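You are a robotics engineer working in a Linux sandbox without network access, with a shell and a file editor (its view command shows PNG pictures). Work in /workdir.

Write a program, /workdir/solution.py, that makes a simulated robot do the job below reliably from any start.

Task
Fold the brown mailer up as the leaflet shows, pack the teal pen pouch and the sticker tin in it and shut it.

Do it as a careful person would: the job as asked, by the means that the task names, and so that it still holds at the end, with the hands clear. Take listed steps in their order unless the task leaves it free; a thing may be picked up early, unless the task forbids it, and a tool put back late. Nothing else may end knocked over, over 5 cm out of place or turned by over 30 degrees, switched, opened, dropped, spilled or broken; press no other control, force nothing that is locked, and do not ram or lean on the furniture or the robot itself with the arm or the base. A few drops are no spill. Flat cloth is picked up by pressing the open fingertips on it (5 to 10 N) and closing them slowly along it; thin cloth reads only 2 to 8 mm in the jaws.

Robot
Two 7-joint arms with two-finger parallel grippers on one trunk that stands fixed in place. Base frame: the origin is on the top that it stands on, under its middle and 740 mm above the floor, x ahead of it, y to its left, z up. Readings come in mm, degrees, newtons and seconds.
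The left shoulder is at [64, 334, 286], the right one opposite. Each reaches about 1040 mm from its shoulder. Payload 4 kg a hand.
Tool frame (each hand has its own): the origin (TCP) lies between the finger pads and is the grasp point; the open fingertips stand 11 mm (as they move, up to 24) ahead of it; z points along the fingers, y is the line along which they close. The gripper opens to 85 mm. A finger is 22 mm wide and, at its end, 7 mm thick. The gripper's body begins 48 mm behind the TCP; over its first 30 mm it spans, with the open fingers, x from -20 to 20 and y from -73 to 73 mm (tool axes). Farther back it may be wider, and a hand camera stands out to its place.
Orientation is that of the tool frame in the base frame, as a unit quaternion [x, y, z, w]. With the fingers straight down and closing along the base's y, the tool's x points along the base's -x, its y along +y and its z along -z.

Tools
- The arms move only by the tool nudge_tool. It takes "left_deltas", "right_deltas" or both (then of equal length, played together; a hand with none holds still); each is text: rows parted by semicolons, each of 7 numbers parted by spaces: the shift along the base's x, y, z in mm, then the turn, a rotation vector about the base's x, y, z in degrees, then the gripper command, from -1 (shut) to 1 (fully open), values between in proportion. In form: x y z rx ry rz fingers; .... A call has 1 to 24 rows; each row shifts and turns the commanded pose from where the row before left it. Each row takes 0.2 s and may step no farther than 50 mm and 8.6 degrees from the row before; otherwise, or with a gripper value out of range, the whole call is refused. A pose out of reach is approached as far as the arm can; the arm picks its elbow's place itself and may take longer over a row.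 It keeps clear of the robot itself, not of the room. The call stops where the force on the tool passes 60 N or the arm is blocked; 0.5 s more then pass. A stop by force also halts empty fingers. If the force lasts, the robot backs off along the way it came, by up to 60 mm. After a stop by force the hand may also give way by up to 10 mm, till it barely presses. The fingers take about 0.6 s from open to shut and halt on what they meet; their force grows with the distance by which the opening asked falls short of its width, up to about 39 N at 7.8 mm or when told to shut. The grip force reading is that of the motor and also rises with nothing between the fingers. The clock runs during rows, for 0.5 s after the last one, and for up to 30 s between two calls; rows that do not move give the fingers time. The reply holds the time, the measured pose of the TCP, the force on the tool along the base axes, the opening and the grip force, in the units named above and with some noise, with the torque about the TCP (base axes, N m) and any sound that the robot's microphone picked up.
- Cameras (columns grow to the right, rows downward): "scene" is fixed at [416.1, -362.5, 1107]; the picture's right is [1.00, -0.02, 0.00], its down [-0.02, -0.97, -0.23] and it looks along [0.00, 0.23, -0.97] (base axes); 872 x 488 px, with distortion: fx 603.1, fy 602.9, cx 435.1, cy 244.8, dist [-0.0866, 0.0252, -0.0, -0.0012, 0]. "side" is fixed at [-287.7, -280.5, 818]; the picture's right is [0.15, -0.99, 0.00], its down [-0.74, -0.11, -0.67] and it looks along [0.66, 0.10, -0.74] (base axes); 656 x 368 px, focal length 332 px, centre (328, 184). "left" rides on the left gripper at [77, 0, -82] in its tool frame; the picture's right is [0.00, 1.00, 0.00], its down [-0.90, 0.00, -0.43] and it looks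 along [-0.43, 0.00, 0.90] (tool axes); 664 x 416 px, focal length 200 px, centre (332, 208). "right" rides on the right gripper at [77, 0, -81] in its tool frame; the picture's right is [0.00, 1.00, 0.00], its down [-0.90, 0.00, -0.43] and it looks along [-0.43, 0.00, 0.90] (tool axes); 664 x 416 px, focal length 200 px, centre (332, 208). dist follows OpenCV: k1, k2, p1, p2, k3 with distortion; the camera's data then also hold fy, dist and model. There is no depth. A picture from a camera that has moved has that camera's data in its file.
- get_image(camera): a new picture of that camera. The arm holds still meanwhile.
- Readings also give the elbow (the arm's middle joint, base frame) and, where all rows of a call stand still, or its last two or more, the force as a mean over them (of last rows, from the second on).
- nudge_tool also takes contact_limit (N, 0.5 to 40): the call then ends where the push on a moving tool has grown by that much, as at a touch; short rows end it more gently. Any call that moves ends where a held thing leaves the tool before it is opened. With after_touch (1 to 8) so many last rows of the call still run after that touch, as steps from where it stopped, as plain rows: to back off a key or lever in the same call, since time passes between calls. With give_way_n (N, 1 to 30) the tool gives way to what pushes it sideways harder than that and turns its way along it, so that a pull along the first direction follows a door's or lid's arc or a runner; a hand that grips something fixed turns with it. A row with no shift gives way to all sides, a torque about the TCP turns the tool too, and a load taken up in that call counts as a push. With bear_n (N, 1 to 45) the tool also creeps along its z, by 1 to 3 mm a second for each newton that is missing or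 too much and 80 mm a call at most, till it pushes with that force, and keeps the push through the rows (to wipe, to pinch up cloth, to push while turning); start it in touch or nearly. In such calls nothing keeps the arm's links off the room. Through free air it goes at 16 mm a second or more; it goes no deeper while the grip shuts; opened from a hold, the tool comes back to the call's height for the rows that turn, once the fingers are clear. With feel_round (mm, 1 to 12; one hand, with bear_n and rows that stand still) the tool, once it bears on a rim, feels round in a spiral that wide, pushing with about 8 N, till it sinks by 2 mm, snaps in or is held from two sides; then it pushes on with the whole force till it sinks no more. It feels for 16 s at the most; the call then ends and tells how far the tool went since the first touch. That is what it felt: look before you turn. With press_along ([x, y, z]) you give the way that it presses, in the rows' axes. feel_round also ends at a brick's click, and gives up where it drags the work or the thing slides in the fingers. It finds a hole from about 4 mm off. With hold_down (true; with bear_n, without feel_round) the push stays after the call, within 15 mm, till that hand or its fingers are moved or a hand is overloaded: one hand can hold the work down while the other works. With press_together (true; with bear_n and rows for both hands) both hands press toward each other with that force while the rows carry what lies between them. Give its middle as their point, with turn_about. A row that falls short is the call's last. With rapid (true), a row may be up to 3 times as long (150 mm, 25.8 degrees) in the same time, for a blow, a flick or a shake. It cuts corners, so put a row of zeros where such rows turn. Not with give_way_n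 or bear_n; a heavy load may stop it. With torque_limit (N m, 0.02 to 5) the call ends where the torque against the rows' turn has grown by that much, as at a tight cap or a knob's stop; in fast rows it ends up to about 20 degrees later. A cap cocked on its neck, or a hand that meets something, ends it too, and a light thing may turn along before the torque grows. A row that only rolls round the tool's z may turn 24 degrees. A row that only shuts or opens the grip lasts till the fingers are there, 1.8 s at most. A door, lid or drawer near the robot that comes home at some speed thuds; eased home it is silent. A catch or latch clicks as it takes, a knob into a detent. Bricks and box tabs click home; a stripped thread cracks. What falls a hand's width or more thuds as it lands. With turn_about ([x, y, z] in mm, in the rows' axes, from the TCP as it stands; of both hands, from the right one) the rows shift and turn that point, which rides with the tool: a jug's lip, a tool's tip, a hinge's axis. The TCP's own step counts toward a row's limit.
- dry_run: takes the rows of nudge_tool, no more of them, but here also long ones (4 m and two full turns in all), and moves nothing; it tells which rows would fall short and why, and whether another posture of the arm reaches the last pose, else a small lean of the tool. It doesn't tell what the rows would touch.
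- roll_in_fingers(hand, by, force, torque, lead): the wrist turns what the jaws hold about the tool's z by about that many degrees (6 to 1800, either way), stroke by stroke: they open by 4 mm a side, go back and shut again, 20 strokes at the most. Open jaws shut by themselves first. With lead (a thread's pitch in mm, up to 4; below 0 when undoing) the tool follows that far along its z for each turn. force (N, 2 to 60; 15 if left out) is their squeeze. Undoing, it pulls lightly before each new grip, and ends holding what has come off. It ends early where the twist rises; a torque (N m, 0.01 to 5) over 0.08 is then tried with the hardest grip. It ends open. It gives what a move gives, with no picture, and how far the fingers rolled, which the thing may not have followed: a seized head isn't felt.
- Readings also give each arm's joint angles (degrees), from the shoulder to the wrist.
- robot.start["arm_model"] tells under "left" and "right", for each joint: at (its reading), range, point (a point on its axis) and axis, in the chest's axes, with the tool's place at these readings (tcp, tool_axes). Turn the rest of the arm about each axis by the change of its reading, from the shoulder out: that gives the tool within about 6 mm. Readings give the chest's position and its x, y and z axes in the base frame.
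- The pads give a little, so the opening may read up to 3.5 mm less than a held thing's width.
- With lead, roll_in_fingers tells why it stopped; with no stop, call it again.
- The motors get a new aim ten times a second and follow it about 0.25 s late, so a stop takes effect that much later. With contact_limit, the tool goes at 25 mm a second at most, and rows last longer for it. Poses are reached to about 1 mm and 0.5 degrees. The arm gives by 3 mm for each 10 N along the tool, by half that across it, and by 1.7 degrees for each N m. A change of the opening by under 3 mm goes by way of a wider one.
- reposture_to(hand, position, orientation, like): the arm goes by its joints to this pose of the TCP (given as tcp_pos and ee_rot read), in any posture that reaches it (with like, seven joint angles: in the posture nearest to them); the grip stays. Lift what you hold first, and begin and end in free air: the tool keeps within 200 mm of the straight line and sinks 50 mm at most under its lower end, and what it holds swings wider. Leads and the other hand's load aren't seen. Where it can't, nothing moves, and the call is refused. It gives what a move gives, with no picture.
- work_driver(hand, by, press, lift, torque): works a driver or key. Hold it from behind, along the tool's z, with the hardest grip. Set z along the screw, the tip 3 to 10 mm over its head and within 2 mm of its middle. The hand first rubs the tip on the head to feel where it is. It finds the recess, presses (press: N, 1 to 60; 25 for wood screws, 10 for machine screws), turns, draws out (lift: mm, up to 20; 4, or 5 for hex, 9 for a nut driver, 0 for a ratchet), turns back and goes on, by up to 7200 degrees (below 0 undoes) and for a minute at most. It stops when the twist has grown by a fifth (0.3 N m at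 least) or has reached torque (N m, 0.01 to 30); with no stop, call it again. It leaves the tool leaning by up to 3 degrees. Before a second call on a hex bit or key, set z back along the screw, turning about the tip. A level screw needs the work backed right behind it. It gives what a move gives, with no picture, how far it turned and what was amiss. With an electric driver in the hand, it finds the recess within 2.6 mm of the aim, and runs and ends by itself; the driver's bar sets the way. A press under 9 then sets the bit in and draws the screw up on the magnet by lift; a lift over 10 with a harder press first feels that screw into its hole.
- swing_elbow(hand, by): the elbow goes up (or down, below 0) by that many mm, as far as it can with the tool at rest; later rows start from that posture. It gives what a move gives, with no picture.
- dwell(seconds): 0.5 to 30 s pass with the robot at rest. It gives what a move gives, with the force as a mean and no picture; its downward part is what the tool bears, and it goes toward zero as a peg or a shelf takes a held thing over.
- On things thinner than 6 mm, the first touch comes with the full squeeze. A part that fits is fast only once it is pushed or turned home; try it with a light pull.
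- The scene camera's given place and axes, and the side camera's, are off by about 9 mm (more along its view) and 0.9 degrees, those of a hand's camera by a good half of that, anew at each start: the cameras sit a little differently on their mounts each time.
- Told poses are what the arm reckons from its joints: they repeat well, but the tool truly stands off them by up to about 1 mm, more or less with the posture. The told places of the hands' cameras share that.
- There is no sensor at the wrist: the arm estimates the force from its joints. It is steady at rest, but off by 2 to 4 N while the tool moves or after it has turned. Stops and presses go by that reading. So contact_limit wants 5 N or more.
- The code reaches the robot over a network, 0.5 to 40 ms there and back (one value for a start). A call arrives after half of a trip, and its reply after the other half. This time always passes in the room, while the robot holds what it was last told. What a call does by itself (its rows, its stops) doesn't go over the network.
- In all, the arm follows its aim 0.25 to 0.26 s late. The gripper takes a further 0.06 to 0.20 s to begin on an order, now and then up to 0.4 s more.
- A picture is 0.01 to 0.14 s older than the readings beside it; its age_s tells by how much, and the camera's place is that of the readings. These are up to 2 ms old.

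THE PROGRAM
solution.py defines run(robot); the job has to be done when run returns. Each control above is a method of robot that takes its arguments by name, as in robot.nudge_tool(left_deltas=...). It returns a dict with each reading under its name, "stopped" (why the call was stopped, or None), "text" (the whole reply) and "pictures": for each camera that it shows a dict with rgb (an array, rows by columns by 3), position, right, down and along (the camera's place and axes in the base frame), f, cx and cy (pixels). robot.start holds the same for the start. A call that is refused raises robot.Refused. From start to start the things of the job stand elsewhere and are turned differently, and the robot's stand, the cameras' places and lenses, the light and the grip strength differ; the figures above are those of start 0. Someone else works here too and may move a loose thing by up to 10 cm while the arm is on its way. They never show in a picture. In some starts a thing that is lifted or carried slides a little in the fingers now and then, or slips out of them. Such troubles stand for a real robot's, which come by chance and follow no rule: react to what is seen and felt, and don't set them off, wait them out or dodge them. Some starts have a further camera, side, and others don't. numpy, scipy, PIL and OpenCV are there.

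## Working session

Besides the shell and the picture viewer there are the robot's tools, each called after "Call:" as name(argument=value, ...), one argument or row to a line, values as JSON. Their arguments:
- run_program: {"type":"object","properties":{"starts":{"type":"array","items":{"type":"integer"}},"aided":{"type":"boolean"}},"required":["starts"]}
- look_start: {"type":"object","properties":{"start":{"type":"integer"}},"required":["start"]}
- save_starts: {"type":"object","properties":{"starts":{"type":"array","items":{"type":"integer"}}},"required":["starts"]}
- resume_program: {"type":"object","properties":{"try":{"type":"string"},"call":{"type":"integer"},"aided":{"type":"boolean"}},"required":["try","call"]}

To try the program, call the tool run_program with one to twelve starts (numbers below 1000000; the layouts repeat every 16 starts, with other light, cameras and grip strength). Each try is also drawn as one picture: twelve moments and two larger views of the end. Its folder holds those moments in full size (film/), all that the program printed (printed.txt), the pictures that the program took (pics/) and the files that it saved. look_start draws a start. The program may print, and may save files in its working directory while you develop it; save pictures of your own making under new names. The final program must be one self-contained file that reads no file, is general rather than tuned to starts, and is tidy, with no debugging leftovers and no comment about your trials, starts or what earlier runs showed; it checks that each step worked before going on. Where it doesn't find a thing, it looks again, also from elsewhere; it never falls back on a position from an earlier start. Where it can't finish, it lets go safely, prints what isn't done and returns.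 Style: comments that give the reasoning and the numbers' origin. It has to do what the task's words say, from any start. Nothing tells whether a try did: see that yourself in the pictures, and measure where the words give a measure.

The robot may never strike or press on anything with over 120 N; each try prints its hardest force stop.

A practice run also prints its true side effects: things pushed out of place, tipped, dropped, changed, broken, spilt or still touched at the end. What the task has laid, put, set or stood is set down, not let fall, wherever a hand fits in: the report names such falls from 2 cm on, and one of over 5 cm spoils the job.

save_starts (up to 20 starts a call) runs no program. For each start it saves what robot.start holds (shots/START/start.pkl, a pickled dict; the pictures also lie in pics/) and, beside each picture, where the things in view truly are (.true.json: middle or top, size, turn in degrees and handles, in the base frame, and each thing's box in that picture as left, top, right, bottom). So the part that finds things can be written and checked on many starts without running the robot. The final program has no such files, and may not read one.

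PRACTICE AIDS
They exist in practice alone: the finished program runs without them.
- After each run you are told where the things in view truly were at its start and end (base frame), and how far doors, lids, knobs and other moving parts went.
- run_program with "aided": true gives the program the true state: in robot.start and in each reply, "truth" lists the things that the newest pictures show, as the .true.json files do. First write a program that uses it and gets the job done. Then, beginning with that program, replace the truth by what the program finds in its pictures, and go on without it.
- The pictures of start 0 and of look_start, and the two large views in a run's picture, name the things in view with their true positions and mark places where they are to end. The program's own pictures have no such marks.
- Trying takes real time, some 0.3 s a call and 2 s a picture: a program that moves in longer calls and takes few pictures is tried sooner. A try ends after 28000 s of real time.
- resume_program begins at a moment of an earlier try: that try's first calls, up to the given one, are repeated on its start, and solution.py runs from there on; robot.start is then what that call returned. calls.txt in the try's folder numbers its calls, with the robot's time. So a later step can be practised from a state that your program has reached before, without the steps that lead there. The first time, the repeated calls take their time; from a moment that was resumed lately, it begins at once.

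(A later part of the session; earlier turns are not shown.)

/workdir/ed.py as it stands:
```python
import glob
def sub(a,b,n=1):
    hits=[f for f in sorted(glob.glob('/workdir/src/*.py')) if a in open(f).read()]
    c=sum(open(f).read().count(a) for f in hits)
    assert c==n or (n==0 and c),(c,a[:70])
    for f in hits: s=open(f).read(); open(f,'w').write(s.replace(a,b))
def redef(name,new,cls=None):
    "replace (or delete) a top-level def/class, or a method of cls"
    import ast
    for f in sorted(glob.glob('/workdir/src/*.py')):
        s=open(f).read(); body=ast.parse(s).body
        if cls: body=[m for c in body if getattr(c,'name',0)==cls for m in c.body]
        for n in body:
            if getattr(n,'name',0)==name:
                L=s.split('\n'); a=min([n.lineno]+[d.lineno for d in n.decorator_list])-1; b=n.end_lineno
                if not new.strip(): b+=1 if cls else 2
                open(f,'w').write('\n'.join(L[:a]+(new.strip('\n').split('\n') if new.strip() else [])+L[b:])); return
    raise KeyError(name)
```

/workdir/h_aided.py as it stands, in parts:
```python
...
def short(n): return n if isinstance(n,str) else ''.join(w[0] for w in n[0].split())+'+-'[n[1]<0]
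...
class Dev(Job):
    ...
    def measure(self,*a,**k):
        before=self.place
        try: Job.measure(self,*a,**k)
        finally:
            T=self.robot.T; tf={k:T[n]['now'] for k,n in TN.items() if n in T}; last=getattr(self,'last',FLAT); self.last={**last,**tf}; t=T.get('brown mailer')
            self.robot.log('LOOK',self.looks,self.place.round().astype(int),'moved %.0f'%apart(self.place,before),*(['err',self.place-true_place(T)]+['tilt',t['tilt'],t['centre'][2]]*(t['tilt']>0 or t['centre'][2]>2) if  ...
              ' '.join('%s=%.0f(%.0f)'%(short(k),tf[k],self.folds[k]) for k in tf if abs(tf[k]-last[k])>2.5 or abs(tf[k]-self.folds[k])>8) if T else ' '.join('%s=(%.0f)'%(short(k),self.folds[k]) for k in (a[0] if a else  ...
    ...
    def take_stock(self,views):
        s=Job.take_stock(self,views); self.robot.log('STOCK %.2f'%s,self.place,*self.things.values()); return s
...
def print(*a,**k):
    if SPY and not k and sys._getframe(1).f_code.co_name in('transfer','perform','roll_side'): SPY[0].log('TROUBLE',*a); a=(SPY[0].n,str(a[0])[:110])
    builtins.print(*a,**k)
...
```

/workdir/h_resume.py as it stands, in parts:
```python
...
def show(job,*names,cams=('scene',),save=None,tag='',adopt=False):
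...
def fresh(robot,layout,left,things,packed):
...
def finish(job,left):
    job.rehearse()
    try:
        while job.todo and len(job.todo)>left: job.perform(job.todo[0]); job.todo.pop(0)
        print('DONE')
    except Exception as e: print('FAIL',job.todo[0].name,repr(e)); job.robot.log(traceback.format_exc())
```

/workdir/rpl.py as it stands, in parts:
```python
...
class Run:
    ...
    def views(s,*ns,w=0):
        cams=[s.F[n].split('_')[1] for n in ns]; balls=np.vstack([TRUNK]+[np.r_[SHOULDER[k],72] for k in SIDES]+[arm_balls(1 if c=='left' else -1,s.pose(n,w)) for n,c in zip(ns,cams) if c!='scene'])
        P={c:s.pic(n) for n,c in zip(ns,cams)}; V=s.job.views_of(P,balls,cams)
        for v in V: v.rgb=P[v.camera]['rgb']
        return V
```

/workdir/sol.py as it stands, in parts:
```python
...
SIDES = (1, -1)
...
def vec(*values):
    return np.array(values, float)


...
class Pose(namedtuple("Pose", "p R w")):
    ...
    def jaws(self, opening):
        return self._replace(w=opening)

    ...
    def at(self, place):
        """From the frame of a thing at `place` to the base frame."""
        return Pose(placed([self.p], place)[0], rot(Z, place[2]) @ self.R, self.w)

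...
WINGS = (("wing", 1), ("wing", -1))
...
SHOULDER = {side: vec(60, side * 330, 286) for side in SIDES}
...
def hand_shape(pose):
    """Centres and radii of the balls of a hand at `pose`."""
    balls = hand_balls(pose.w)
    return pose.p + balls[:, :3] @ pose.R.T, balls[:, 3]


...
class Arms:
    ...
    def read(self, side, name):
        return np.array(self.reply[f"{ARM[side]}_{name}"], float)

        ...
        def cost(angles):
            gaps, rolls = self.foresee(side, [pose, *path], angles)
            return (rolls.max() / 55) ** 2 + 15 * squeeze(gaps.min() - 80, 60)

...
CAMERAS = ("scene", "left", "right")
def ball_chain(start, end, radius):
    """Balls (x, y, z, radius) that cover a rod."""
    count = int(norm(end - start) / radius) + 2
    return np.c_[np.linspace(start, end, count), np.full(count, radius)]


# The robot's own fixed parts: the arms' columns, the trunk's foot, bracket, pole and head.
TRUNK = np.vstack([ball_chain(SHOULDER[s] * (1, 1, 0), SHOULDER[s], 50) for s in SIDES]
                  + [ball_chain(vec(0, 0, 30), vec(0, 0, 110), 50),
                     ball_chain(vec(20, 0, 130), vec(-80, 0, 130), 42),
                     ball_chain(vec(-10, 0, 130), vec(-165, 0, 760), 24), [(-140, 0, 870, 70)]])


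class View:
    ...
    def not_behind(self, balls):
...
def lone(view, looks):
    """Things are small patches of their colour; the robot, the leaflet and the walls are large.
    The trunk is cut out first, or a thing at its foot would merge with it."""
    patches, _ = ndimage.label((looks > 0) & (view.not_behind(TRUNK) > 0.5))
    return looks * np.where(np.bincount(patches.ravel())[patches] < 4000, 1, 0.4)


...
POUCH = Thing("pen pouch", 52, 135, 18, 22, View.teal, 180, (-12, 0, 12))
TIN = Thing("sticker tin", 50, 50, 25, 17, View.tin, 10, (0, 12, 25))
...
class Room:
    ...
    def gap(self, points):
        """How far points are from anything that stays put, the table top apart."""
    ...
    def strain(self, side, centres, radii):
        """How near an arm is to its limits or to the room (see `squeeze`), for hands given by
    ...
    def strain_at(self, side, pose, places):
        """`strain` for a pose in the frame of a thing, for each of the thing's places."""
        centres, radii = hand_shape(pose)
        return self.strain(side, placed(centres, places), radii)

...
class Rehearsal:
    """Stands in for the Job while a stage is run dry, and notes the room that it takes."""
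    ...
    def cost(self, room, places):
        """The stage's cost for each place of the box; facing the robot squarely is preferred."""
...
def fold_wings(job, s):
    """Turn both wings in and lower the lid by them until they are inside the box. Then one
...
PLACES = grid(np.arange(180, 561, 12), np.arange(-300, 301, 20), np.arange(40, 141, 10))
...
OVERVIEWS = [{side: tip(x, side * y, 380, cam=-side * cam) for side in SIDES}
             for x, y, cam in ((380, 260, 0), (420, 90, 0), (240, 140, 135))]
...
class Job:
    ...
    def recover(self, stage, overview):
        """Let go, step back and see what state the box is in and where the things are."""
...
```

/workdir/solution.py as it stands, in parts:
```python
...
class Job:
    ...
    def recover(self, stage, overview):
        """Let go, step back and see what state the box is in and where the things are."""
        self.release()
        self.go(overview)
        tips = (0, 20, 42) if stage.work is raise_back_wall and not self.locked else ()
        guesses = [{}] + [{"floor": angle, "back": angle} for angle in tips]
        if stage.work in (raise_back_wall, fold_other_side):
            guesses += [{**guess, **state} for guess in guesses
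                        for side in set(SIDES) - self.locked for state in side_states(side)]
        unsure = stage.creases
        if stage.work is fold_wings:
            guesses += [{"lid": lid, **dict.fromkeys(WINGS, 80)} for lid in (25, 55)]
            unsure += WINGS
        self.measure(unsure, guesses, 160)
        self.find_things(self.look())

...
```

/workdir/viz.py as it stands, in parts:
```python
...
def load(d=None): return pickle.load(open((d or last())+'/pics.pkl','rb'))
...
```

```bash
cd /workdir && cat > e.py <<'E'
from ed import *
sub("""    The trunk is cut out first, or a thing at its foot would merge with it.\"\"\"
    patches, _ = ndimage.label((looks > 0) & (view.not_behind(TRUNK) > 0.5))""","""    The arms' columns are cut out first, or a thing at their feet would merge with them.\"\"\"
    patches, _ = ndimage.label((looks > 0) & (view.not_behind(COLUMNS) > 0.5))""")
sub("""TRUNK = np.vstack([ball_chain(SHOULDER[s] * (1, 1, 0), SHOULDER[s], 50) for s in SIDES]
                  + [ball_chain(vec(0, 0, 30), vec(0, 0, 110), 50),
                     ball_chain(vec(20, 0, 130), vec(-80, 0, 130), 42),
                     ball_chain(vec(-10, 0, 130), vec(-165, 0, 760), 24), [(-140, 0, 870, 70)]])
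""","""COLUMNS = np.vstack([ball_chain(SHOULDER[s] * (1, 1, 0), SHOULDER[s], 50) for s in SIDES])
TRUNK = np.vstack([COLUMNS, ball_chain(vec(0, 0, 30), vec(0, 0, 110), 50),
                   ball_chain(vec(20, 0, 130), vec(-80, 0, 130), 42),
                   ball_chain(vec(-10, 0, 130), vec(-165, 0, 760), 24), (-140, 0, 870, 70)])
""")
E
python3 e.py; ./mk; cat src083/*.py > old.py; cat > q6.py <<'E'
import pickle,sol,old,numpy as np
np.set_printoptions(precision=2,suppress=True)
R=pickle.load(open('rooms2.pkl','rb'))
def parts(M,room,sd,pose):
    log=[]; sq=M.squeeze; M.squeeze=lambda m,w:(log.append((m,sq(m,w))),sq(m,w))[1]; room.strain(sd,*M.hand_shape(pose)); M.squeeze=sq
    return ' '.join('%s%.0f'%(n,m) for n,(m,c) in zip('near far bend straight roll trunk other gap elbow'.split(),log) if c>.1)
for lay in (14,0,2,3,6):
  room=R[lay][0]
  for M in (old,sol):
    folds=M.FLAT
    for st in M.STAGES:
        rs=[M.Rehearsal(st,s,folds) for s in st.sides]; folds=rs[0].folds
        if st.work is M.fold_wings:
            for s,r in zip(st.sides,rs):
                c=r.cost(room,M.PLACES); p=M.PLACES[c.argmin()]
                w=max(r.poses,key=lambda q:room.strain_at(*q,p))
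                print(lay,M.__name__,s,'%.2f'%c.min(),p,(c<.3).sum(),w[0],w[1].p,parts(sol,room,w[0],w[1].at(p)),r.cost(room,np.array([[304.,-173,94]])) if lay==14 else '')
E
python3 q6.py
```

```text
14 old 1 0.96 [ 288. -160.   90.] 0 -1 [-126.55   56.37  160.21] near3 [0.64]
14 old -1 1.11 [ 252. -200.  130.] 0 1 [136.82  56.62 219.32] trunk-0 [4.68]
14 sol 1 0.96 [ 288. -160.   90.] 0 -1 [-126.55   56.37  160.21] near3 [0.64]
14 sol -1 1.11 [ 252. -200.  130.] 0 1 [136.82  56.62 219.32] trunk-0 [4.68]
0 old 1 0.04 [300. -80. 100.] 48 1 [ 30.     1.66 213.75]  
0 old -1 0.02 [ 312. -120.  100.] 40 -1 [-86.18 -70.16 118.68]  
0 sol 1 0.02 [ 312. -120.  100.] 52 -1 [-86.18 -70.16 118.68]  
0 sol -1 0.02 [ 312. -120.  100.] 40 -1 [-86.18 -70.16 118.68]  
2 old 1 0.02 [312. 120.  80.] 47 1 [ 86.18 -70.16 118.68]  
2 old -1 0.04 [300.  80.  80.] 43 -1 [-30.     1.66 213.75]  
2 sol 1 0.02 [312. 120.  80.] 47 1 [ 86.18 -70.16 118.68]  
2 sol -1 0.02 [312. 120.  80.] 47 1 [ 86.18 -70.16 118.68]  
3 old 1 0.00 [300.   0.  90.] 142 1 [126.55  56.37 160.21]  
3 old -1 0.00 [300.   0.  90.] 142 1 [126.55  56.37 160.21]  
3 sol 1 0.00 [300.   0.  90.] 146 1 [126.55  56.37 160.21]  
3 sol -1 0.00 [300.   0.  90.] 146 1 [126.55  56.37 160.21]  
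6 old 1 0.02 [288.   0.  90.] 59 1 [126.55  56.37 160.21]  
6 old -1 0.02 [288.   0.  90.] 59 1 [126.55  56.37 160.21]  
6 sol 1 0.02 [288.   0.  90.] 61 1 [126.55  56.37 160.21]  
6 sol -1 0.02 [288.   0.  90.] 61 1 [126.55  56.37 160.21]  
```

```bash
cd /workdir && cp old.py sol.py && ./fk "14" "718"; ./mk; cat > q7.py <<'E'
import pickle
from sol import *
np.set_printoptions(precision=0,suppress=True)
room=pickle.load(open('rooms2.pkl','rb'))[14][0]
for sd,who,p,el,q,g in pickle.load(open('/tmp/rec14.pkl','rb')):
    if who.endswith('fold_wings'):
        c,r=hand_shape(p); g=room.gap(c)-r
        if g.min()<12: print(sd,p.p,round(p.w),g.argmin(),round(g.min()),c[g.argmin()])
print(room.leaflet)
E
python3 q7.py
```

```text
 14 T0.7 S S S S T0.1 T0.0 S 689 {travel 74, 'dev': (1.1,), slide 7, sweep 6, lock_side 3, go_to 15, 'strain perform>fold_wings': (1.2, 1, [364, -55, 156], 'gap-2')}
 718 T0.7 S S S S S T0.1 T0.0 S 663 {travel 53, 'dev': (1.1,), slide 6, lock_side 2, go_to 4, fold_wings 3, 'strain perform>fold_wings': (1.5, 1, [367, -52, 156], 'gap-4')}
1 [330. -82.  99.] 0 13 9 [491. -76. 199.]
1 [363. -68. 137.] 0 13 8 [510. -62. 259.]
1 [364. -55. 156.] 0 10 -2 [517. -49. 247.]
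[452. 196. -72.]
```

```bash
cd /workdir && cat > z3.py <<'E'
MODE='A'
def run(robot):
    job=fresh(robot,14,3,{},[POUCH,TIN]); job.folds['tuck']=39; N=['back','lid','tuck',*WINGS]
    job.arms.aim[-1]=job.arms.aim[-1].jaws(0); print(job.place,[job.arms.read(s,'elbow') for s in SIDES])
    if MODE=='A':
        class Skip:
            on=False; folds=job.folds
            def __getattr__(s,n):
                if s.on: return getattr(job,n)
                s.on=n=='let_go'; return lambda *a,**k:True
        fold_wings(Skip(),1); job.measure(('lid',))
    else:
        job.recover(job.todo[0],OVERVIEWS[0]); print({short(k):round(job.folds[k]) for k in N})
    show(job,*N,cams=CAMERAS)
    finish(job,0)
E
./mk h_aided.py h_resume.py z3.py
```

```text
(no output)
```

Call:
resume_program(
  try="083_start814",
  call=500,
  aided=true,
)

```text
start 814: the program crashed; ended at 832 s after 14 calls; force stops 0; side effects: none; picture: runs/084_start814/film.png
truly, at the start (base frame, mm): brown mailer middle [138.0, 160.0, 2.0], turned 129.0 degrees; teal pen pouch middle [72.0, 545.0, 11.0], turned 164.0 degrees; brown mailer inside top [135.0, 157.0, 3.0], turned 129.0 degrees; sticker tin middle [37.0, -133.0, 9.0], turned -142.0 degrees; mailer leaflet middle [454.0, 195.0, 133.0], turned -73.0 degrees; brown mailer left front ear middle [281.0, 122.0, 2.0], turned to -0.0 degrees (shut 90.0, open 0.0); brown mailer left inner wall middle [264.0, 6.0, 2.0], turned to 0.0 degrees (shut 90.0, open 0.0); brown mailer left wall top middle [242.0, 32.0, 2.0], turned to 0.0 degrees (shut 90.0, open 0.0); brown mailer left outer wall middle [220.0, 59.0, 2.0], turned to -0.0 degrees (shut 90.0, open 0.0); brown mailer front wall middle [206.0, 215.0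, 2.0], turned to 0.0 degrees (shut 90.0, open 0.0); brown mailer left back ear middle [147.0, 12.0, 2.0], turned to 0.0 degrees (shut 90.0, open 0.0)
truly, at the end (base frame, mm): brown mailer middle [306.0, -173.0, 2.0], turned 92.0 degrees; teal pen pouch middle [311.0, -169.0, 14.0], turned 2.0 degrees; brown mailer inside top [302.0, -173.0, 3.0], turned 92.0 degrees; sticker tin middle [313.0, -172.0, 34.0], turned 130.0 degrees; brown mailer tuck flap middle [365.0, -171.0, 131.0], turned to 28.3 degrees (shut 90.0, open 0.0); brown mailer lid middle [292.0, -173.0, 96.0], turned to 57.1 degrees (shut 90.0, open 0.0); brown mailer right lid wing middle [303.0, -85.0, 77.0], turned to 88.2 degrees (shut 90.0, open 0.0); brown mailer right wall top middle [303.0, -78.0, 64.0], turned to 92.0 degrees (shut 90.0, open 0.0); brown mailer left lid wing middle [308.0, -261.0, 77.0], turned to 88.2 degrees (shut 90.0, open 0.0); brown mailer left front ear middle [341.0, -267.0, 32.0], turned to 89.5 degrees (shut 90.0, open 0.0); brown mailer back wall middle [248.0, -175.0, 33.0], turned to 87.8 degrees (shut 90.0, open 0.0); brown mailer right inner wall middle [303.0, -82.0, 33.0], turned to 87.3 degrees (shut 90.0, open 0.0); brown mailer right outer wall middle [303.0, -74.0, 33.0], turned to 89.5 degrees (shut 90.0, open 0.0); brown mailer left wall top middle [309.0, -268.0, 64.0], turned to 91.6 degrees (shut 90.0, open 0.0); brown mailer front wall middle [363.0, -171.0, 33.0], turned to 89.6 degrees (shut 90.0, open 0.0); brown mailer right front ear middle [335.0, -77.0, 32.0], turned to 89.5 degrees (shut 90.0, open 0.0)
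truly, parts that move: brown mailer left front ear turns from 90 (shut) to 0 (open) degrees: -0 at the start, -48 to 149.7 on the way, 89.5 at the end; brown mailer left inner wall turns from 90 (shut) to 0 (open) degrees: 0 at the start, 0 to 109.4 on the way, 87.8 at the end; brown mailer left wall top turns from 90 (shut) to 0 (open) degrees: 0 at the start, 0 to 99.2 on the way, 91.6 at the end; brown mailer left outer wall turns from 90 (shut) to 0 (open) degrees: -0 at the start, -0 to 90.4 on the way, 89.5 at the end; brown mailer front wall turns from 90 (shut) to 0 (open) degrees: 0 at the start, 0 to 151.8 on the way, 89.6 at the end; brown mailer left back ear turns from 90 (shut) to 0 (open) degrees: 0 at the start, 0 to 171.2 on the way, 89.5 at the end; brown mailer left lid wing turns from 90 (shut) to 0 (open) degrees: 0 at the start, 0 to 92.2 on the way, 88.2 at the end; brown mailer lid turns from 90 (shut) to 0 (open) degrees: -0 at the start, -1.5 to 75.5 on the way, 57.1 at the end
[ 302.4 -174.1   94.3] [array([399.1, 113. , 409.2]), array([ 405.1, -223.1,  502.1])]
Traceback (most recent call last):
  File "solution.py", line 2360, in run
    fold_wings(Skip(),1); job.measure(('lid',))
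                          ~~~~~~~~~~~^^^^^^^^^^
  File "solution.py", line 2265, in measure
    try: Job.measure(self,*a,**k)
         ~~~~~~~~~~~^^^^^^^^^^^^^
  File "solution.py", line 1695, in measure
    raise Trouble("the box does not look as it should")
<run_path>.Trouble: the box does not look as it should
```

```bash
cd /workdir && cut -c1-170 runs/084_start814/log.txt; python3 - <<'E'
from rpl import *
import pickle
r=Run('083_start814'); j=r.job; print(j.take_stock(r.views(4,5,6)),j.room.leaflet,j.room.edges,j.colours)
pickle.dump((j.colours,vars(j.mounts)),open('/workdir/cal814.pkl','wb'))
print(pickle.load(open('runs/084_start814/look01.pkl','rb'))['colours'])
E
sed -i "s/^    job.arms.aim\[-1\]=/    job.colours,m=pickle.load(open('\/workdir\/cal814.pkl','rb')); vars(job.mounts).update(m)\n&/" z3.py; ./mk h_aided.py h_resume.py z3.py
```

```text
4 792s fold_wings l*[30 5 125] F[-0 -2 -0] w0 r[-86 -19 86] F[2 2 -0] w3
5 794s fold_wings l*[29 -0 123] F[2 3 12] w0 r[-87 -20 84] F[-0 -2 -0] w3
6 794s fold_wings>let_go l[29 -3 119] F[-1 -2 5] w0 r*[-86 -19 86] F[1 0 -2] w27
7 795s fold_wings>let_go l[29 -3 118] F[-1 -2 4] w0 r*[-86 -52 106] F[1 2 -2] w27
8 796s fold_wings l[29 -3 118] F[-2 -2 4] w0 r*[-129 -139 132] F[-1 3 -3] w0
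9 799s fold_wings l*[29 -18 92] F[-2 -2 4] w0 r[-129 -139 132] F[-1 3 -3] w0
10 830s fold_wings dwell l[30 -18 91] F[-2 -3 2] w0 r[-129 -139 132] F[-0 2 -2] w0
11 832s fold_wings l*[29 10 178] F[-1 -3 1] w0 r[-129 -139 132] F[-1 2 -2] w0
LOOK 1 [ 302 -174   94] moved 0 err [-3.9 -1.   2.3] front=90(88) back=88(86) lid=57(59) tuck=28(30) fe+=90(90) w+=88(88) o+=90(90) t+=92(90) i+=87(90) fe-=90(90) w-=88(8
0.4639828 [452. 204. -76.] [(array([1., 0.]), np.float64(752.0), np.True_), (array([0., 1.]), np.float64(832.0), np.False_), (array([-1.,  0.]), np.float64(88.0), np.False_), (array([-0., -1.]), np.float64(447.0), np.True_)] {'scene': array([0.5, 0.3, 5.2], dtype=float32), 'left': array([0.1, 0.3, 5. ], dtype=float32), 'right': array([-0.2,  0.3,  5.2], dtype=float32)}
{'scene': array([0.6, 0.3, 5.1], dtype=float32), 'left': array([0.2, 0.3, 5. ], dtype=float32), 'right': array([-0.2,  0.3,  5. ], dtype=float32)}
```

Call:
resume_program(
  try="083_start814",
  call=500,
  aided=true,
)

```text
start 814: the program ran to its end; ended at 949 s after 71 calls; force stops 0; side effects: none; picture: runs/085_start814/film.png
truly, at the start (base frame, mm): brown mailer middle [138.0, 160.0, 2.0], turned 129.0 degrees; teal pen pouch middle [72.0, 545.0, 11.0], turned 164.0 degrees; brown mailer inside top [135.0, 157.0, 3.0], turned 129.0 degrees; sticker tin middle [37.0, -133.0, 9.0], turned -142.0 degrees; mailer leaflet middle [454.0, 195.0, 133.0], turned -73.0 degrees; brown mailer left front ear middle [281.0, 122.0, 2.0], turned to -0.0 degrees (shut 90.0, open 0.0); brown mailer left inner wall middle [264.0, 6.0, 2.0], turned to 0.0 degrees (shut 90.0, open 0.0); brown mailer left wall top middle [242.0, 32.0, 2.0], turned to 0.0 degrees (shut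 90.0, open 0.0); brown mailer left outer wall middle [220.0, 59.0, 2.0], turned to -0.0 degrees (shut 90.0, open 0.0); brown mailer front wall middle [206.0, 215.0, 2.0], turned to 0.0 degrees (shut 90.0, open 0.0); brown mailer left back ear middle [147.0, 12.0, 2.0], turned to 0.0 degrees (shut 90.0, open 0.0)
truly, at the end (base frame, mm): brown mailer middle [318.0, -173.0, 2.0], turned 92.0 degrees; brown mailer right wall top middle [314.0, -78.0, 64.0], turned to 91.6 degrees (shut 90.0, open 0.0); brown mailer left wall top middle [322.0, -268.0, 64.0], turned to 91.5 degrees (shut 90.0, open 0.0); brown mailer right lid wing middle [313.0, -86.0, 42.0], turned to 88.9 degrees (shut 90.0, open 0.0); brown mailer left lid wing middle [320.0, -261.0, 42.0], turned to 88.9 degrees (shut 90.0, open 0.0); brown mailer right outer wall middle [314.0, -75.0, 33.0], turned to 89.6 degrees (shut 90.0, open 0.0); brown mailer left outer wall middle [322.0, -272.0, 33.0], turned to 89.6 degrees (shut 90.0, open 0.0); brown mailer right inner wall middle [315.0, -82.0, 33.0], turned to 87.8 degrees (shut 90.0, open 0.0); brown mailer left inner wall middle [322.0, -265.0, 33.0], turned to 87.9 degrees (shut 90.0, open 0.0); brown mailer lid middle [316.0, -173.0, 65.0], turned to 89.7 degrees (shut 90.0, open 0.0); brown mailer tuck flap middle [371.0, -171.0, 38.0], turned to 89.9 degrees (shut 90.0, open 0.0); brown mailer front wall middle [374.0, -171.0, 33.0], turned to 90.9 degrees (shut 90.0, open 0.0); brown mailer back wall middle [261.0, -175.0, 33.0], turned to 89.5 degrees (shut 90.0, open 0.0); mailer leaflet middle [454.0, 195.0, 133.0], turned -73.0 degrees
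truly, parts that move: brown mailer left front ear turns from 90 (shut) to 0 (open) degrees: -0 at the start, -0 to 89.5 on the way, 89.5 at the end; brown mailer left inner wall turns from 90 (shut) to 0 (open) degrees: 0 at the start, 0 to 87.9 on the way, 87.9 at the end; brown mailer left wall top turns from 90 (shut) to 0 (open) degrees: 0 at the start, 0 to 91.6 on the way, 91.5 at the end; brown mailer left outer wall turns from 90 (shut) to 0 (open) degrees: -0 at the start, -0 to 89.6 on the way, 89.6 at the end; brown mailer front wall turns from 90 (shut) to 0 (open) degrees: 0 at the start, 0 to 90.9 on the way, 90.9 at the end; brown mailer left back ear turns from 90 (shut) to 0 (open) degrees: 0 at the start, 0 to 89.5 on the way, 89.5 at the end; brown mailer left lid wing turns from 90 (shut) to 0 (open) degrees: 91.2 at the start, 88.1 to 92.4 on the way, 88.9 at the end; brown mailer right lid wing turns from 90 (shut) to 0 (open) degrees: 88 at the start, 88 to 88.9 on the way, 88.9 at the end
[ 302.4 -174.    94.3] [array([399.1, 113. , 409.2]), array([ 405.1, -223.1,  502.1])]
17  back=88 lid=58 tuck=28 w+=88 w-=88 307 -174   92] moved 10 err [ 0.5 -1.8  0.1] front=90(90) back=88(86) lid=58(61) tuck=28(20) w+=88(88) o+=90(90) t+=92(90) i+=87(90) fe-=90(90) w-=88(
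DONE
```

```bash
cd /workdir && sed -i "s/^MODE='A'/MODE='B'/" z3.py; ./mk h_aided.py h_resume.py z3.py
```

```text
(no output)
```

Call:
resume_program(
  try="083_start814",
  call=500,
  aided=true,
)

```text
start 814: the program ran to its end; ended at 987 s after 100 calls; force stops 0; side effects: none; picture: runs/086_start814/film.png
truly, at the start (base frame, mm): brown mailer middle [138.0, 160.0, 2.0], turned 129.0 degrees; teal pen pouch middle [72.0, 545.0, 11.0], turned 164.0 degrees; brown mailer inside top [135.0, 157.0, 3.0], turned 129.0 degrees; sticker tin middle [37.0, -133.0, 9.0], turned -142.0 degrees; mailer leaflet middle [454.0, 195.0, 133.0], turned -73.0 degrees; brown mailer left front ear middle [281.0, 122.0, 2.0], turned to -0.0 degrees (shut 90.0, open 0.0); brown mailer left inner wall middle [264.0, 6.0, 2.0], turned to 0.0 degrees (shut 90.0, open 0.0); brown mailer left wall top middle [242.0, 32.0, 2.0], turned to 0.0 degrees (shut 90.0, open 0.0); brown mailer left outer wall middle [220.0, 59.0, 2.0], turned to -0.0 degrees (shut 90.0, open 0.0); brown mailer front wall middle [206.0, 215.0, 2.0], turned to 0.0 degrees (shut 90.0, open 0.0); brown mailer left back ear middle [147.0, 12.0, 2.0], turned to 0.0 degrees (shut 90.0, open 0.0)
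truly, at the end (base frame, mm): brown mailer middle [315.0, -174.0, 2.0], turned 92.0 degrees; brown mailer right wall top middle [312.0, -79.0, 64.0], turned to 91.8 degrees (shut 90.0, open 0.0); brown mailer left wall top middle [319.0, -269.0, 64.0], turned to 91.5 degrees (shut 90.0, open 0.0); brown mailer right lid wing middle [310.0, -87.0, 42.0], turned to 88.9 degrees (shut 90.0, open 0.0); brown mailer left lid wing middle [317.0, -261.0, 42.0], turned to 88.9 degrees (shut 90.0, open 0.0); brown mailer right outer wall middle [312.0, -76.0, 33.0], turned to 89.6 degrees (shut 90.0, open 0.0); brown mailer left outer wall middle [319.0, -272.0, 33.0], turned to 89.6 degrees (shut 90.0, open 0.0); brown mailer right inner wall middle [312.0, -83.0, 33.0], turned to 87.5 degrees (shut 90.0, open 0.0); brown mailer left inner wall middle [319.0, -265.0, 33.0], turned to 87.8 degrees (shut 90.0, open 0.0); brown mailer lid middle [313.0, -174.0, 65.0], turned to 90.1 degrees (shut 90.0, open 0.0); brown mailer tuck flap middle [368.0, -172.0, 38.0], turned to 89.5 degrees (shut 90.0, open 0.0); brown mailer front wall middle [371.0, -172.0, 33.0], turned to 91.2 degrees (shut 90.0, open 0.0); brown mailer back wall middle [258.0, -176.0, 33.0], turned to 89.1 degrees (shut 90.0, open 0.0); mailer leaflet middle [454.0, 195.0, 133.0], turned -73.0 degrees
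truly, parts that move: brown mailer left front ear turns from 90 (shut) to 0 (open) degrees: -0 at the start, -0 to 89.5 on the way, 89.5 at the end; brown mailer left inner wall turns from 90 (shut) to 0 (open) degrees: 0 at the start, 0 to 87.8 on the way, 87.8 at the end; brown mailer left wall top turns from 90 (shut) to 0 (open) degrees: 0 at the start, 0 to 91.6 on the way, 91.5 at the end; brown mailer left outer wall turns from 90 (shut) to 0 (open) degrees: -0 at the start, -0 to 89.6 on the way, 89.6 at the end; brown mailer front wall turns from 90 (shut) to 0 (open) degrees: 0 at the start, 0 to 91.2 on the way, 91.2 at the end; brown mailer left back ear turns from 90 (shut) to 0 (open) degrees: 0 at the start, 0 to 89.5 on the way, 89.5 at the end; brown mailer left lid wing turns from 90 (shut) to 0 (open) degrees: 91.2 at the start, 50.7 to 92.4 on the way, 88.9 at the end; brown mailer right lid wing turns from 90 (shut) to 0 (open) degrees: 88 at the start, 49.8 to 90.5 on the way, 88.9 at the end
[ 302.4 -174.    94.3] [array([399.1, 113. , 409.2]), array([ 405.1, -223.1,  502.1])]
{'back': 87, 'lid': 25, 'tuck': 30, 'w+': 50, 'w-': 52}
21  back=87 lid=23 tuck=30 w+=50 w-=51 FIND
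DONE
```

```bash
cd /workdir && grep -v reposture runs/086_start814/log.txt | cut -c1-190 | head -50
```

```text
4 788s release>let_go l*[87 -54 108] F[-2 -2 2] w51 r*[-86 -20 86] F[2 2 -1] w27
5 791s release>let_go l*[87 -85 127] F[-2 -2 1] w51 r*[-86 -79 123] F[0 3 -2] w27 | left hand out of reach, approached as fa: row 2 (row 2: joint 6 at its end (1 is at the shoulder); short b
6 798s travel>go_to l[87 -85 128] F[-2 -3 1] w51 r*[-91 -70 380] F[-2 3 -5] w0
7 804s travel>go_to l*[427 -110 380] F[-1 -1 0] w0 r[-91 -70 380] F[-2 4 -5] w0
LOOK 1 [ 306 -175   94] moved 4 err [ 3.9 -1.9 -0.1] front=90(86) back=87(87) lid=23(25) tuck=30(30) w+=50(50) o+=90(90) t+=92(90) i+=87(90) w-=51(52) o-=90(90) t-=92(90) i-=88(90)
FIND
===== fold the wings in
PLAN +1[ 306 -175   94] -1 +1
22 836s travel>go_to l*[133 -41 174] F[-3 -2 1] w70 r[-90 -67 380] F[-1 3 -4] w0
23 841s travel>go_to l[133 -41 174] F[-3 -1 1] w70 r*[-132 -43 173] F[-1 3 -3] w70
LOOK 3 [ 303 -175   95] moved 4 err [ 0.2 -1.8  0.2] 
27 843s perform>fold_wings l*[126 -12 122] F[-2 -1 1] w70 r*[-126 -15 121] F[0 2 -1] w70
28 843s fold_wings>pinch l*[111 5 127] F[-0 -1 2] w70 r*[-110 4 127] F[-1 3 -3] w70
29 845s fold_wings>pinch l*[111 9 120] F[0 -1 2] w3 r*[-109 8 121] F[-1 3 -3] w3
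30 850s perform>fold_wings l*[86 -17 85] F[-3 -3 4] w3 r*[-86 -18 86] F[2 4 -1] w3
31 851s fold_wings>let_go l*[86 -17 85] F[-3 -2 3] w27 r[-86 -18 86] F[1 3 -1] w3
32 852s fold_wings>let_go l*[87 -49 105] F[-3 -1 2] w27 r[-86 -18 86] F[1 3 -1] w3
33 857s perform>fold_wings l*[29 6 125] F[0 -4 2] w0 r[-86 -18 86] F[1 3 -2] w3
34 858s perform>fold_wings l*[28 1 122] F[2 2 13] w0 r[-87 -18 84] F[-0 -0 -2] w3
35 859s fold_wings>let_go l[29 -2 118] F[0 -2 5] w0 r*[-86 -18 87] F[-0 1 -3] w27
36 860s fold_wings>let_go l[29 -2 117] F[0 -2 4] w0 r*[-86 -51 106] F[2 2 -3] w27
37 861s perform>fold_wings l[29 -2 116] F[-0 -3 3] w0 r*[-131 -139 132] F[-1 3 -3] w0
38 864s perform>fold_wings l*[29 -17 91] F[-2 -2 3] w0 r[-130 -139 131] F[-1 2 -2] w0
39 894s perform>fold_wings dwell l[30 -17 90] F[-1 -4 2] w0 r[-130 -139 131] F[-1 2 -2] w0
40 896s perform>fold_wings l*[31 10 177] F[-1 -2 1] w0 r[-130 -139 131] F[-0 2 -2] w0
LOOK 4 [ 307 -175   92] moved 10 err [ 1.1 -1.6  0.1] lid=59(60) w+=88(89) fe-=90(90) w-=88(88)
===== shut the lid
PLAN -1[ 307 -174   91] +1
44 905s travel>go_to l*[19 55 167] F[1 -2 1] w0 r[-123 -140 131] F[-0 2 -1] w0
45 910s travel>go_to l*[12 84 171] F[0 -5 -2] w80 r[-123 -140 131] F[-1 3 -1] w0
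52 922s travel>go_to l[15 85 170] F[0 -5 -2] w80 r*[-10 -29 176] F[0 2 -2] w42
LOOK 5 [ 306 -175   92] moved 2 err [-0.4 -1.8 -0. ] 
60 929s perform>shut_lid l*[15 85 40] F[0 -6 -3] w80 r[-10 -30 177] F[0 1 -2] w42
61 930s perform>shut_lid l*[15 74 40] F[1 -5 -2] w80 r[-10 -30 177] F[-0 1 -3] w42
62 935s perform>shut_lid l[15 77 40] F[0 -1 -2] w80 r*[-10 -11 110] F[0 -5 -1] w42
63 936s perform>shut_lid l[15 76 40] F[-0 -1 -2] w80 r*[-10 -20 90] F[-1 -1 1] w42
64 938s perform>shut_lid l[15 74 40] F[-1 -5 -2] w80 r*[-10 -47 83] F[-1 3 -1] w66
65 940s perform>shut_lid l[15 74 40] F[-1 -5 -2] w80 r*[-10 -51 64] F[-0 2 2] w66
66 941s perform>shut_lid l*[15 90 40] F[-0 -6 -2] w80 r*[-11 -51 152] F[-1 2 -3] w65
67 943s perform>shut_lid l*[15 89 149] F[-0 -6 -1] w80 r[-11 -51 152] F[-1 2 -2] w65
68 951s travel>go_to l*[148 15 133] F[-1 -1 2] w0 r[-11 -51 152] F[-2 3 -2] w65
69 952s travel>go_to l*[140 -9 131] F[-2 -1 3] w0 r[-11 -51 152] F[-2 3 -3] w65
77 965s travel>go_to l[140 -10 130] F[-2 -1 2] w0 r*[-140 -10 130] F[-2 4 -3] w0
LOOK 6 [ 311 -175   92] moved 5 err [-3.9 -1.4  0.1] lid=92(86) tuck=87(91) fe+=90(90)
LOOK 7 [ 315 -175   92] moved 5 err [ 0.7 -1.1  0.1] tuck=87(98)
===== press the box square
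PLAN +1[ 315 -175   92]
84 970s travel>go_to l*[10 -84 95] F[-2 -1 1] w80 r[-140 0 130] F[-2 3 -3] w0
85 974s travel>go_to l[10 -84 95] F[-1 -1 1] w80 r*[35 86 100] F[-1 6 -3] w80
LOOK 8 [ 314 -176   92] moved 2 err [-0.6 -1.5 -0. ] tuck=87(98) be+=90(90) w+=89(72) be-=90(90)
```

```bash
cd /workdir && cat > e.py <<'E'
from ed import *
sub("""[{"lid": lid, **dict.fromkeys(WINGS, 80)} for lid in (25, 55)]""","""[{"lid": lid, **dict.fromkeys(WINGS, lid + 30)} for lid in (25, 55)]""")
E
python3 e.py; ./mk; cp solution.py final_087.txt
```

```text
(no output)
```

Call:
run_program(
  starts=[806,808,902,904,910,896,898,897,901,903,907,909],
)

```text
start 806: the program ran to its end; ended at 810 s after 489 calls; force stops 0; side effects: none; picture: runs/087_start806/film.png
truly, at the start (base frame, mm): brown mailer middle [241.0, 21.0, 2.0], turned 95.0 degrees; teal pen pouch middle [196.0, -338.0, 11.0], turned -106.0 degrees; brown mailer inside top [237.0, 21.0, 3.0], turned 95.0 degrees; sticker tin middle [80.0, 234.0, 9.0], turned -87.0 degrees; brown mailer right front ear middle [316.0, 149.0, 2.0], turned to -0.0 degrees (shut 90.0, open 0.0); brown mailer front wall middle [328.0, 29.0, 2.0], turned to -0.0 degrees (shut 90.0, open 0.0); brown mailer left front ear middle [338.0, -90.0, 2.0], turned to -0.0 degrees (shut 90.0, open 0.0); brown mailer right wall top middle [225.0, 186.0, 2.0], turned to 0.0 degrees (shut 90.0, open 0.0); brown mailer right outer wall middle [229.0, 151.0, 2.0], turned to -0.0 degrees (shut 90.0, open 0.0); brown mailer right inner wall middle [222.0, 220.0, 2.0], turned to 0.0 degrees (shut 90.0, open 0.0); brown mailer left inner wall middle [259.0, -177.0, 2.0], turned to 0.0 degrees (shut 90.0, open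 0.0); brown mailer left wall top middle [256.0, -143.0, 2.0], turned to 0.0 degrees (shut 90.0, open 0.0); brown mailer left outer wall middle [253.0, -108.0, 2.0], turned to -0.0 degrees (shut 90.0, open 0.0); brown mailer right back ear middle [143.0, 133.0, 2.0], turned to 0.0 degrees (shut 90.0, open 0.0); brown mailer back wall middle [153.0, 13.0, 2.0], turned to -0.0 degrees (shut 90.0, open 0.0); brown mailer left back ear middle [165.0, -106.0, 2.0], turned to 0.0 degrees (shut 90.0, open 0.0)
truly, at the end (base frame, mm): brown mailer middle [312.0, 0.0, 2.0], turned 87.0 degrees; teal pen pouch middle [319.0, -4.0, 14.0], turned 178.0 degrees; brown mailer inside top [308.0, 1.0, 3.0], turned 87.0 degrees; sticker tin middle [319.0, -2.0, 34.0], turned -28.0 degrees; brown mailer right wall top middle [316.0, 96.0, 64.0], turned to 92.6 degrees (shut 90.0, open 0.0); brown mailer left wall top middle [308.0, -95.0, 64.0], turned to 91.2 degrees (shut 90.0, open 0.0); brown mailer right lid wing middle [314.0, 88.0, 41.0], turned to 89.0 degrees (shut 90.0, open 0.0); brown mailer left lid wing middle [306.0, -87.0, 41.0], turned to 89.0 degrees (shut 90.0, open 0.0); brown mailer right outer wall middle [316.0, 99.0, 33.0], turned to 89.6 degrees (shut 90.0, open 0.0); brown mailer left outer wall middle [308.0, -98.0, 33.0], turned to 89.6 degrees (shut 90.0, open 0.0); brown mailer right inner wall middle [316.0, 92.0, 33.0], turned to 86.8 degrees (shut 90.0, open 0.0); brown mailer left inner wall middle [308.0, -91.0, 33.0], turned to 88.2 degrees (shut 90.0, open 0.0); brown mailer right front ear middle [347.0, 94.0, 31.0], turned to 89.5 degrees (shut 90.0, open 0.0); brown mailer left front ear middle [339.0, -96.0, 31.0], turned to 89.5 degrees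 (shut 90.0, open 0.0); brown mailer right back ear middle [285.0, 97.0, 32.0], turned to 89.5 degrees (shut 90.0, open 0.0); brown mailer left back ear middle [276.0, -93.0, 32.0], turned to 89.5 degrees (shut 90.0, open 0.0)
truly, parts that move: brown mailer right front ear turns from 90 (shut) to 0 (open) degrees: -0 at the start, -37.2 to 150.1 on the way, 89.5 at the end; brown mailer front wall turns from 90 (shut) to 0 (open) degrees: -0 at the start, -0 to 149.1 on the way, 91.2 at the end; brown mailer left front ear turns from 90 (shut) to 0 (open) degrees: -0 at the start, -37.2 to 149.8 on the way, 89.5 at the end; brown mailer right wall top turns from 90 (shut) to 0 (open) degrees: 0 at the start, 0 to 99.5 on the way, 92.6 at the end; brown mailer right outer wall turns from 90 (shut) to 0 (open) degrees: -0 at the start, -0 to 90.4 on the way, 89.6 at the end; brown mailer right inner wall turns from 90 (shut) to 0 (open) degrees: 0 at the start, -0.3 to 109 on the way, 86.8 at the end; brown mailer left inner wall turns from 90 (shut) to 0 (open) degrees: 0 at the start, 0 to 110.6 on the way, 88.2 at the end; brown mailer left wall top turns from 90 (shut) to 0 (open) degrees: 0 at the start, 0 to 95.3 on the way, 91.2 at the end

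start 808: the program ran to its end; ended at 899 s after 523 calls; force stops 0; side effects: none; picture: runs/087_start808/film.png
truly, at the start (base frame, mm): brown mailer middle [202.0, 75.0, 2.0], turned 116.0 degrees; teal pen pouch middle [155.0, -310.0, 11.0], turned 9.0 degrees; brown mailer inside top [198.0, 73.0, 3.0], turned 116.0 degrees; sticker tin middle [214.0, 342.0, 9.0], turned -158.0 degrees; brown mailer left front ear middle [332.0, 5.0, 2.0], turned to -0.0 degrees (shut 90.0, open 0.0); brown mailer left inner wall middle [289.0, -104.0, 2.0], turned to 0.0 degrees (shut 90.0, open 0.0); brown mailer left wall top middle [274.0, -74.0, 2.0], turned to 0.0 degrees (shut 90.0, open 0.0); brown mailer left outer wall middle [259.0, -42.0, 2.0], turned to -0.0 degrees (shut 90.0, open 0.0); brown mailer right front ear middle [227.0, 220.0, 2.0], turned to -0.0 degrees (shut 90.0, open 0.0); brown mailer front wall middle [281.0, 113.0, 2.0], turned to 0.0 degrees (shut 90.0, open 0.0); brown mailer left back ear middle [177.0, -71.0, 2.0], turned to 0.0 degrees (shut 90.0, open 0.0); brown mailer right outer wall middle [145.0, 191.0, 2.0], turned to -0.0 degrees (shut 90.0, open 0.0); brown mailer right wall top middle [130.0, 223.0, 2.0], turned to 0.0 degrees (shut 90.0, open 0.0); brown mailer back wall middle [123.0, 36.0, 2.0], turned to -0.0 degrees (shut 90.0, open 0.0); brown mailer right inner wall middle [115.0, 254.0, 2.0], turned to 0.0 degrees (shut 90.0, open 0.0); brown mailer left lid wing middle [93.0, -101.0, 2.0], turned to 0.0 degrees (shut 90.0, open 0.0)
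truly, at the end (base frame, mm): brown mailer middle [303.0, 0.0, 2.0], turned 87.0 degrees; teal pen pouch middle [308.0, 0.0, 14.0], turned -1.0 degrees; sticker tin middle [309.0, 0.0, 34.0], turned -50.0 degrees; brown mailer right wall top middle [308.0, 95.0, 65.0], turned to 90.5 degrees (shut 90.0, open 0.0); brown mailer left wall top middle [298.0, -95.0, 65.0], turned to 88.8 degrees (shut 90.0, open 0.0); brown mailer right lid wing middle [305.0, 87.0, 42.0], turned to 88.9 degrees (shut 90.0, open 0.0); brown mailer left lid wing middle [296.0, -88.0, 42.0], turned to 89.0 degrees (shut 90.0, open 0.0); brown mailer right outer wall middle [308.0, 98.0, 33.0], turned to 89.6 degrees (shut 90.0, open 0.0); brown mailer left outer wall middle [298.0, -99.0, 33.0], turned to 89.6 degrees (shut 90.0, open 0.0); brown mailer right inner wall middle [307.0, 91.0, 33.0], turned to 88.8 degrees (shut 90.0, open 0.0); brown mailer left inner wall middle [298.0, -92.0, 34.0], turned to 90.5 degrees (shut 90.0, open 0.0); brown mailer left front ear middle [329.0, -97.0, 31.0], turned to 89.5 degrees (shut 90.0, open 0.0); brown mailer left back ear middle [266.0, -94.0, 32.0], turned to 89.5 degrees (shut 90.0, open 0.0); brown mailer lid middle [300.0, 0.0, 65.0], turned to 90.1 degrees (shut 90.0, open 0.0); brown mailer tuck flap middle [355.0, -3.0, 38.0], turned to 89.6 degrees (shut 90.0, open 0.0); brown mailer front wall middle [358.0, -3.0, 33.0], turned to 91.2 degrees (shut 90.0, open 0.0)
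truly, parts that move: brown mailer left front ear turns from 90 (shut) to 0 (open) degrees: -0 at the start, -41.6 to 149.8 on the way, 89.5 at the end; brown mailer left inner wall turns from 90 (shut) to 0 (open) degrees: 0 at the start, 0 to 110.6 on the way, 90.5 at the end; brown mailer left wall top turns from 90 (shut) to 0 (open) degrees: 0 at the start, 0 to 95.2 on the way, 88.8 at the end; brown mailer left outer wall turns from 90 (shut) to 0 (open) degrees: -0 at the start, -0 to 90.4 on the way, 89.6 at the end; brown mailer right front ear turns from 90 (shut) to 0 (open) degrees: -0 at the start, -41.6 to 149.8 on the way, 89.5 at the end; brown mailer front wall turns from 90 (shut) to 0 (open) degrees: 0 at the start, 0 to 150.2 on the way, 91.2 at the end; brown mailer left back ear turns from 90 (shut) to 0 (open) degrees: 0 at the start, 0 to 170 on the way, 89.5 at the end; brown mailer right outer wall turns from 90 (shut) to 0 (open) degrees: -0 at the start, -0 to 90.4 on the way, 89.6 at the end

start 902: the program ran to its end; ended at 835 s after 502 calls; force stops 0; side effects: none; picture: runs/087_start902/film.png
truly, at the start (base frame, mm): brown mailer middle [241.0, 21.0, 2.0], turned 95.0 degrees; teal pen pouch middle [196.0, -338.0, 11.0], turned -106.0 degrees; brown mailer inside top [237.0, 21.0, 3.0], turned 95.0 degrees; sticker tin middle [80.0, 234.0, 9.0], turned -87.0 degrees; brown mailer right front ear middle [316.0, 149.0, 2.0], turned to -0.0 degrees (shut 90.0, open 0.0); brown mailer front wall middle [328.0, 29.0, 2.0], turned to -0.0 degrees (shut 90.0, open 0.0); brown mailer right outer wall middle [229.0, 151.0, 2.0], turned to -0.0 degrees (shut 90.0, open 0.0); brown mailer right wall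 top middle [225.0, 186.0, 2.0], turned to 0.0 degrees (shut 90.0, open 0.0); brown mailer left front ear middle [338.0, -90.0, 2.0], turned to -0.0 degrees (shut 90.0, open 0.0); brown mailer right inner wall middle [222.0, 220.0, 2.0], turned to 0.0 degrees (shut 90.0, open 0.0); brown mailer left inner wall middle [259.0, -177.0, 2.0], turned to 0.0 degrees (shut 90.0, open 0.0); brown mailer left wall top middle [256.0, -143.0, 2.0], turned to 0.0 degrees (shut 90.0, open 0.0); brown mailer left outer wall middle [253.0, -108.0, 2.0], turned to -0.0 degrees (shut 90.0, open 0.0); brown mailer right back ear middle [143.0, 133.0, 2.0], turned to 0.0 degrees (shut 90.0, open 0.0); brown mailer back wall middle [153.0, 13.0, 2.0], turned to -0.0 degrees (shut 90.0, open 0.0)
truly, at the end (base frame, mm): brown mailer middle [289.0, 1.0, 2.0], turned 87.0 degrees; teal pen pouch middle [299.0, -3.0, 14.0], turned 177.0 degrees; brown mailer inside top [285.0, 1.0, 3.0], turned 87.0 degrees; sticker tin middle [296.0, -1.0, 34.0], turned -105.0 degrees; brown mailer left wall top middle [283.0, -94.0, 64.0], turned to 91.2 degrees (shut 90.0, open 0.0); brown mailer right wall top middle [294.0, 96.0, 64.0], turned to 92.6 degrees (shut 90.0, open 0.0); brown mailer left lid wing middle [282.0, -86.0, 42.0], turned to 89.0 degrees (shut 90.0, open 0.0); brown mailer right lid wing middle [292.0, 88.0, 42.0], turned to 89.0 degrees (shut 90.0, open 0.0); brown mailer left outer wall middle [283.0, -97.0, 33.0], turned to 89.6 degrees (shut 90.0, open 0.0); brown mailer right outer wall middle [295.0, 99.0, 33.0], turned to 89.6 degrees (shut 90.0, open 0.0); brown mailer left inner wall middle [284.0, -90.0, 33.0], turned to 88.1 degrees (shut 90.0, open 0.0); brown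 mailer right inner wall middle [294.0, 92.0, 33.0], turned to 86.8 degrees (shut 90.0, open 0.0); brown mailer left front ear middle [314.0, -96.0, 31.0], turned to 89.5 degrees (shut 90.0, open 0.0); brown mailer right front ear middle [325.0, 94.0, 31.0], turned to 89.5 degrees (shut 90.0, open 0.0); brown mailer left back ear middle [251.0, -92.0, 32.0], turned to 89.5 degrees (shut 90.0, open 0.0); brown mailer right back ear middle [263.0, 98.0, 32.0], turned to 89.5 degrees (shut 90.0, open 0.0)
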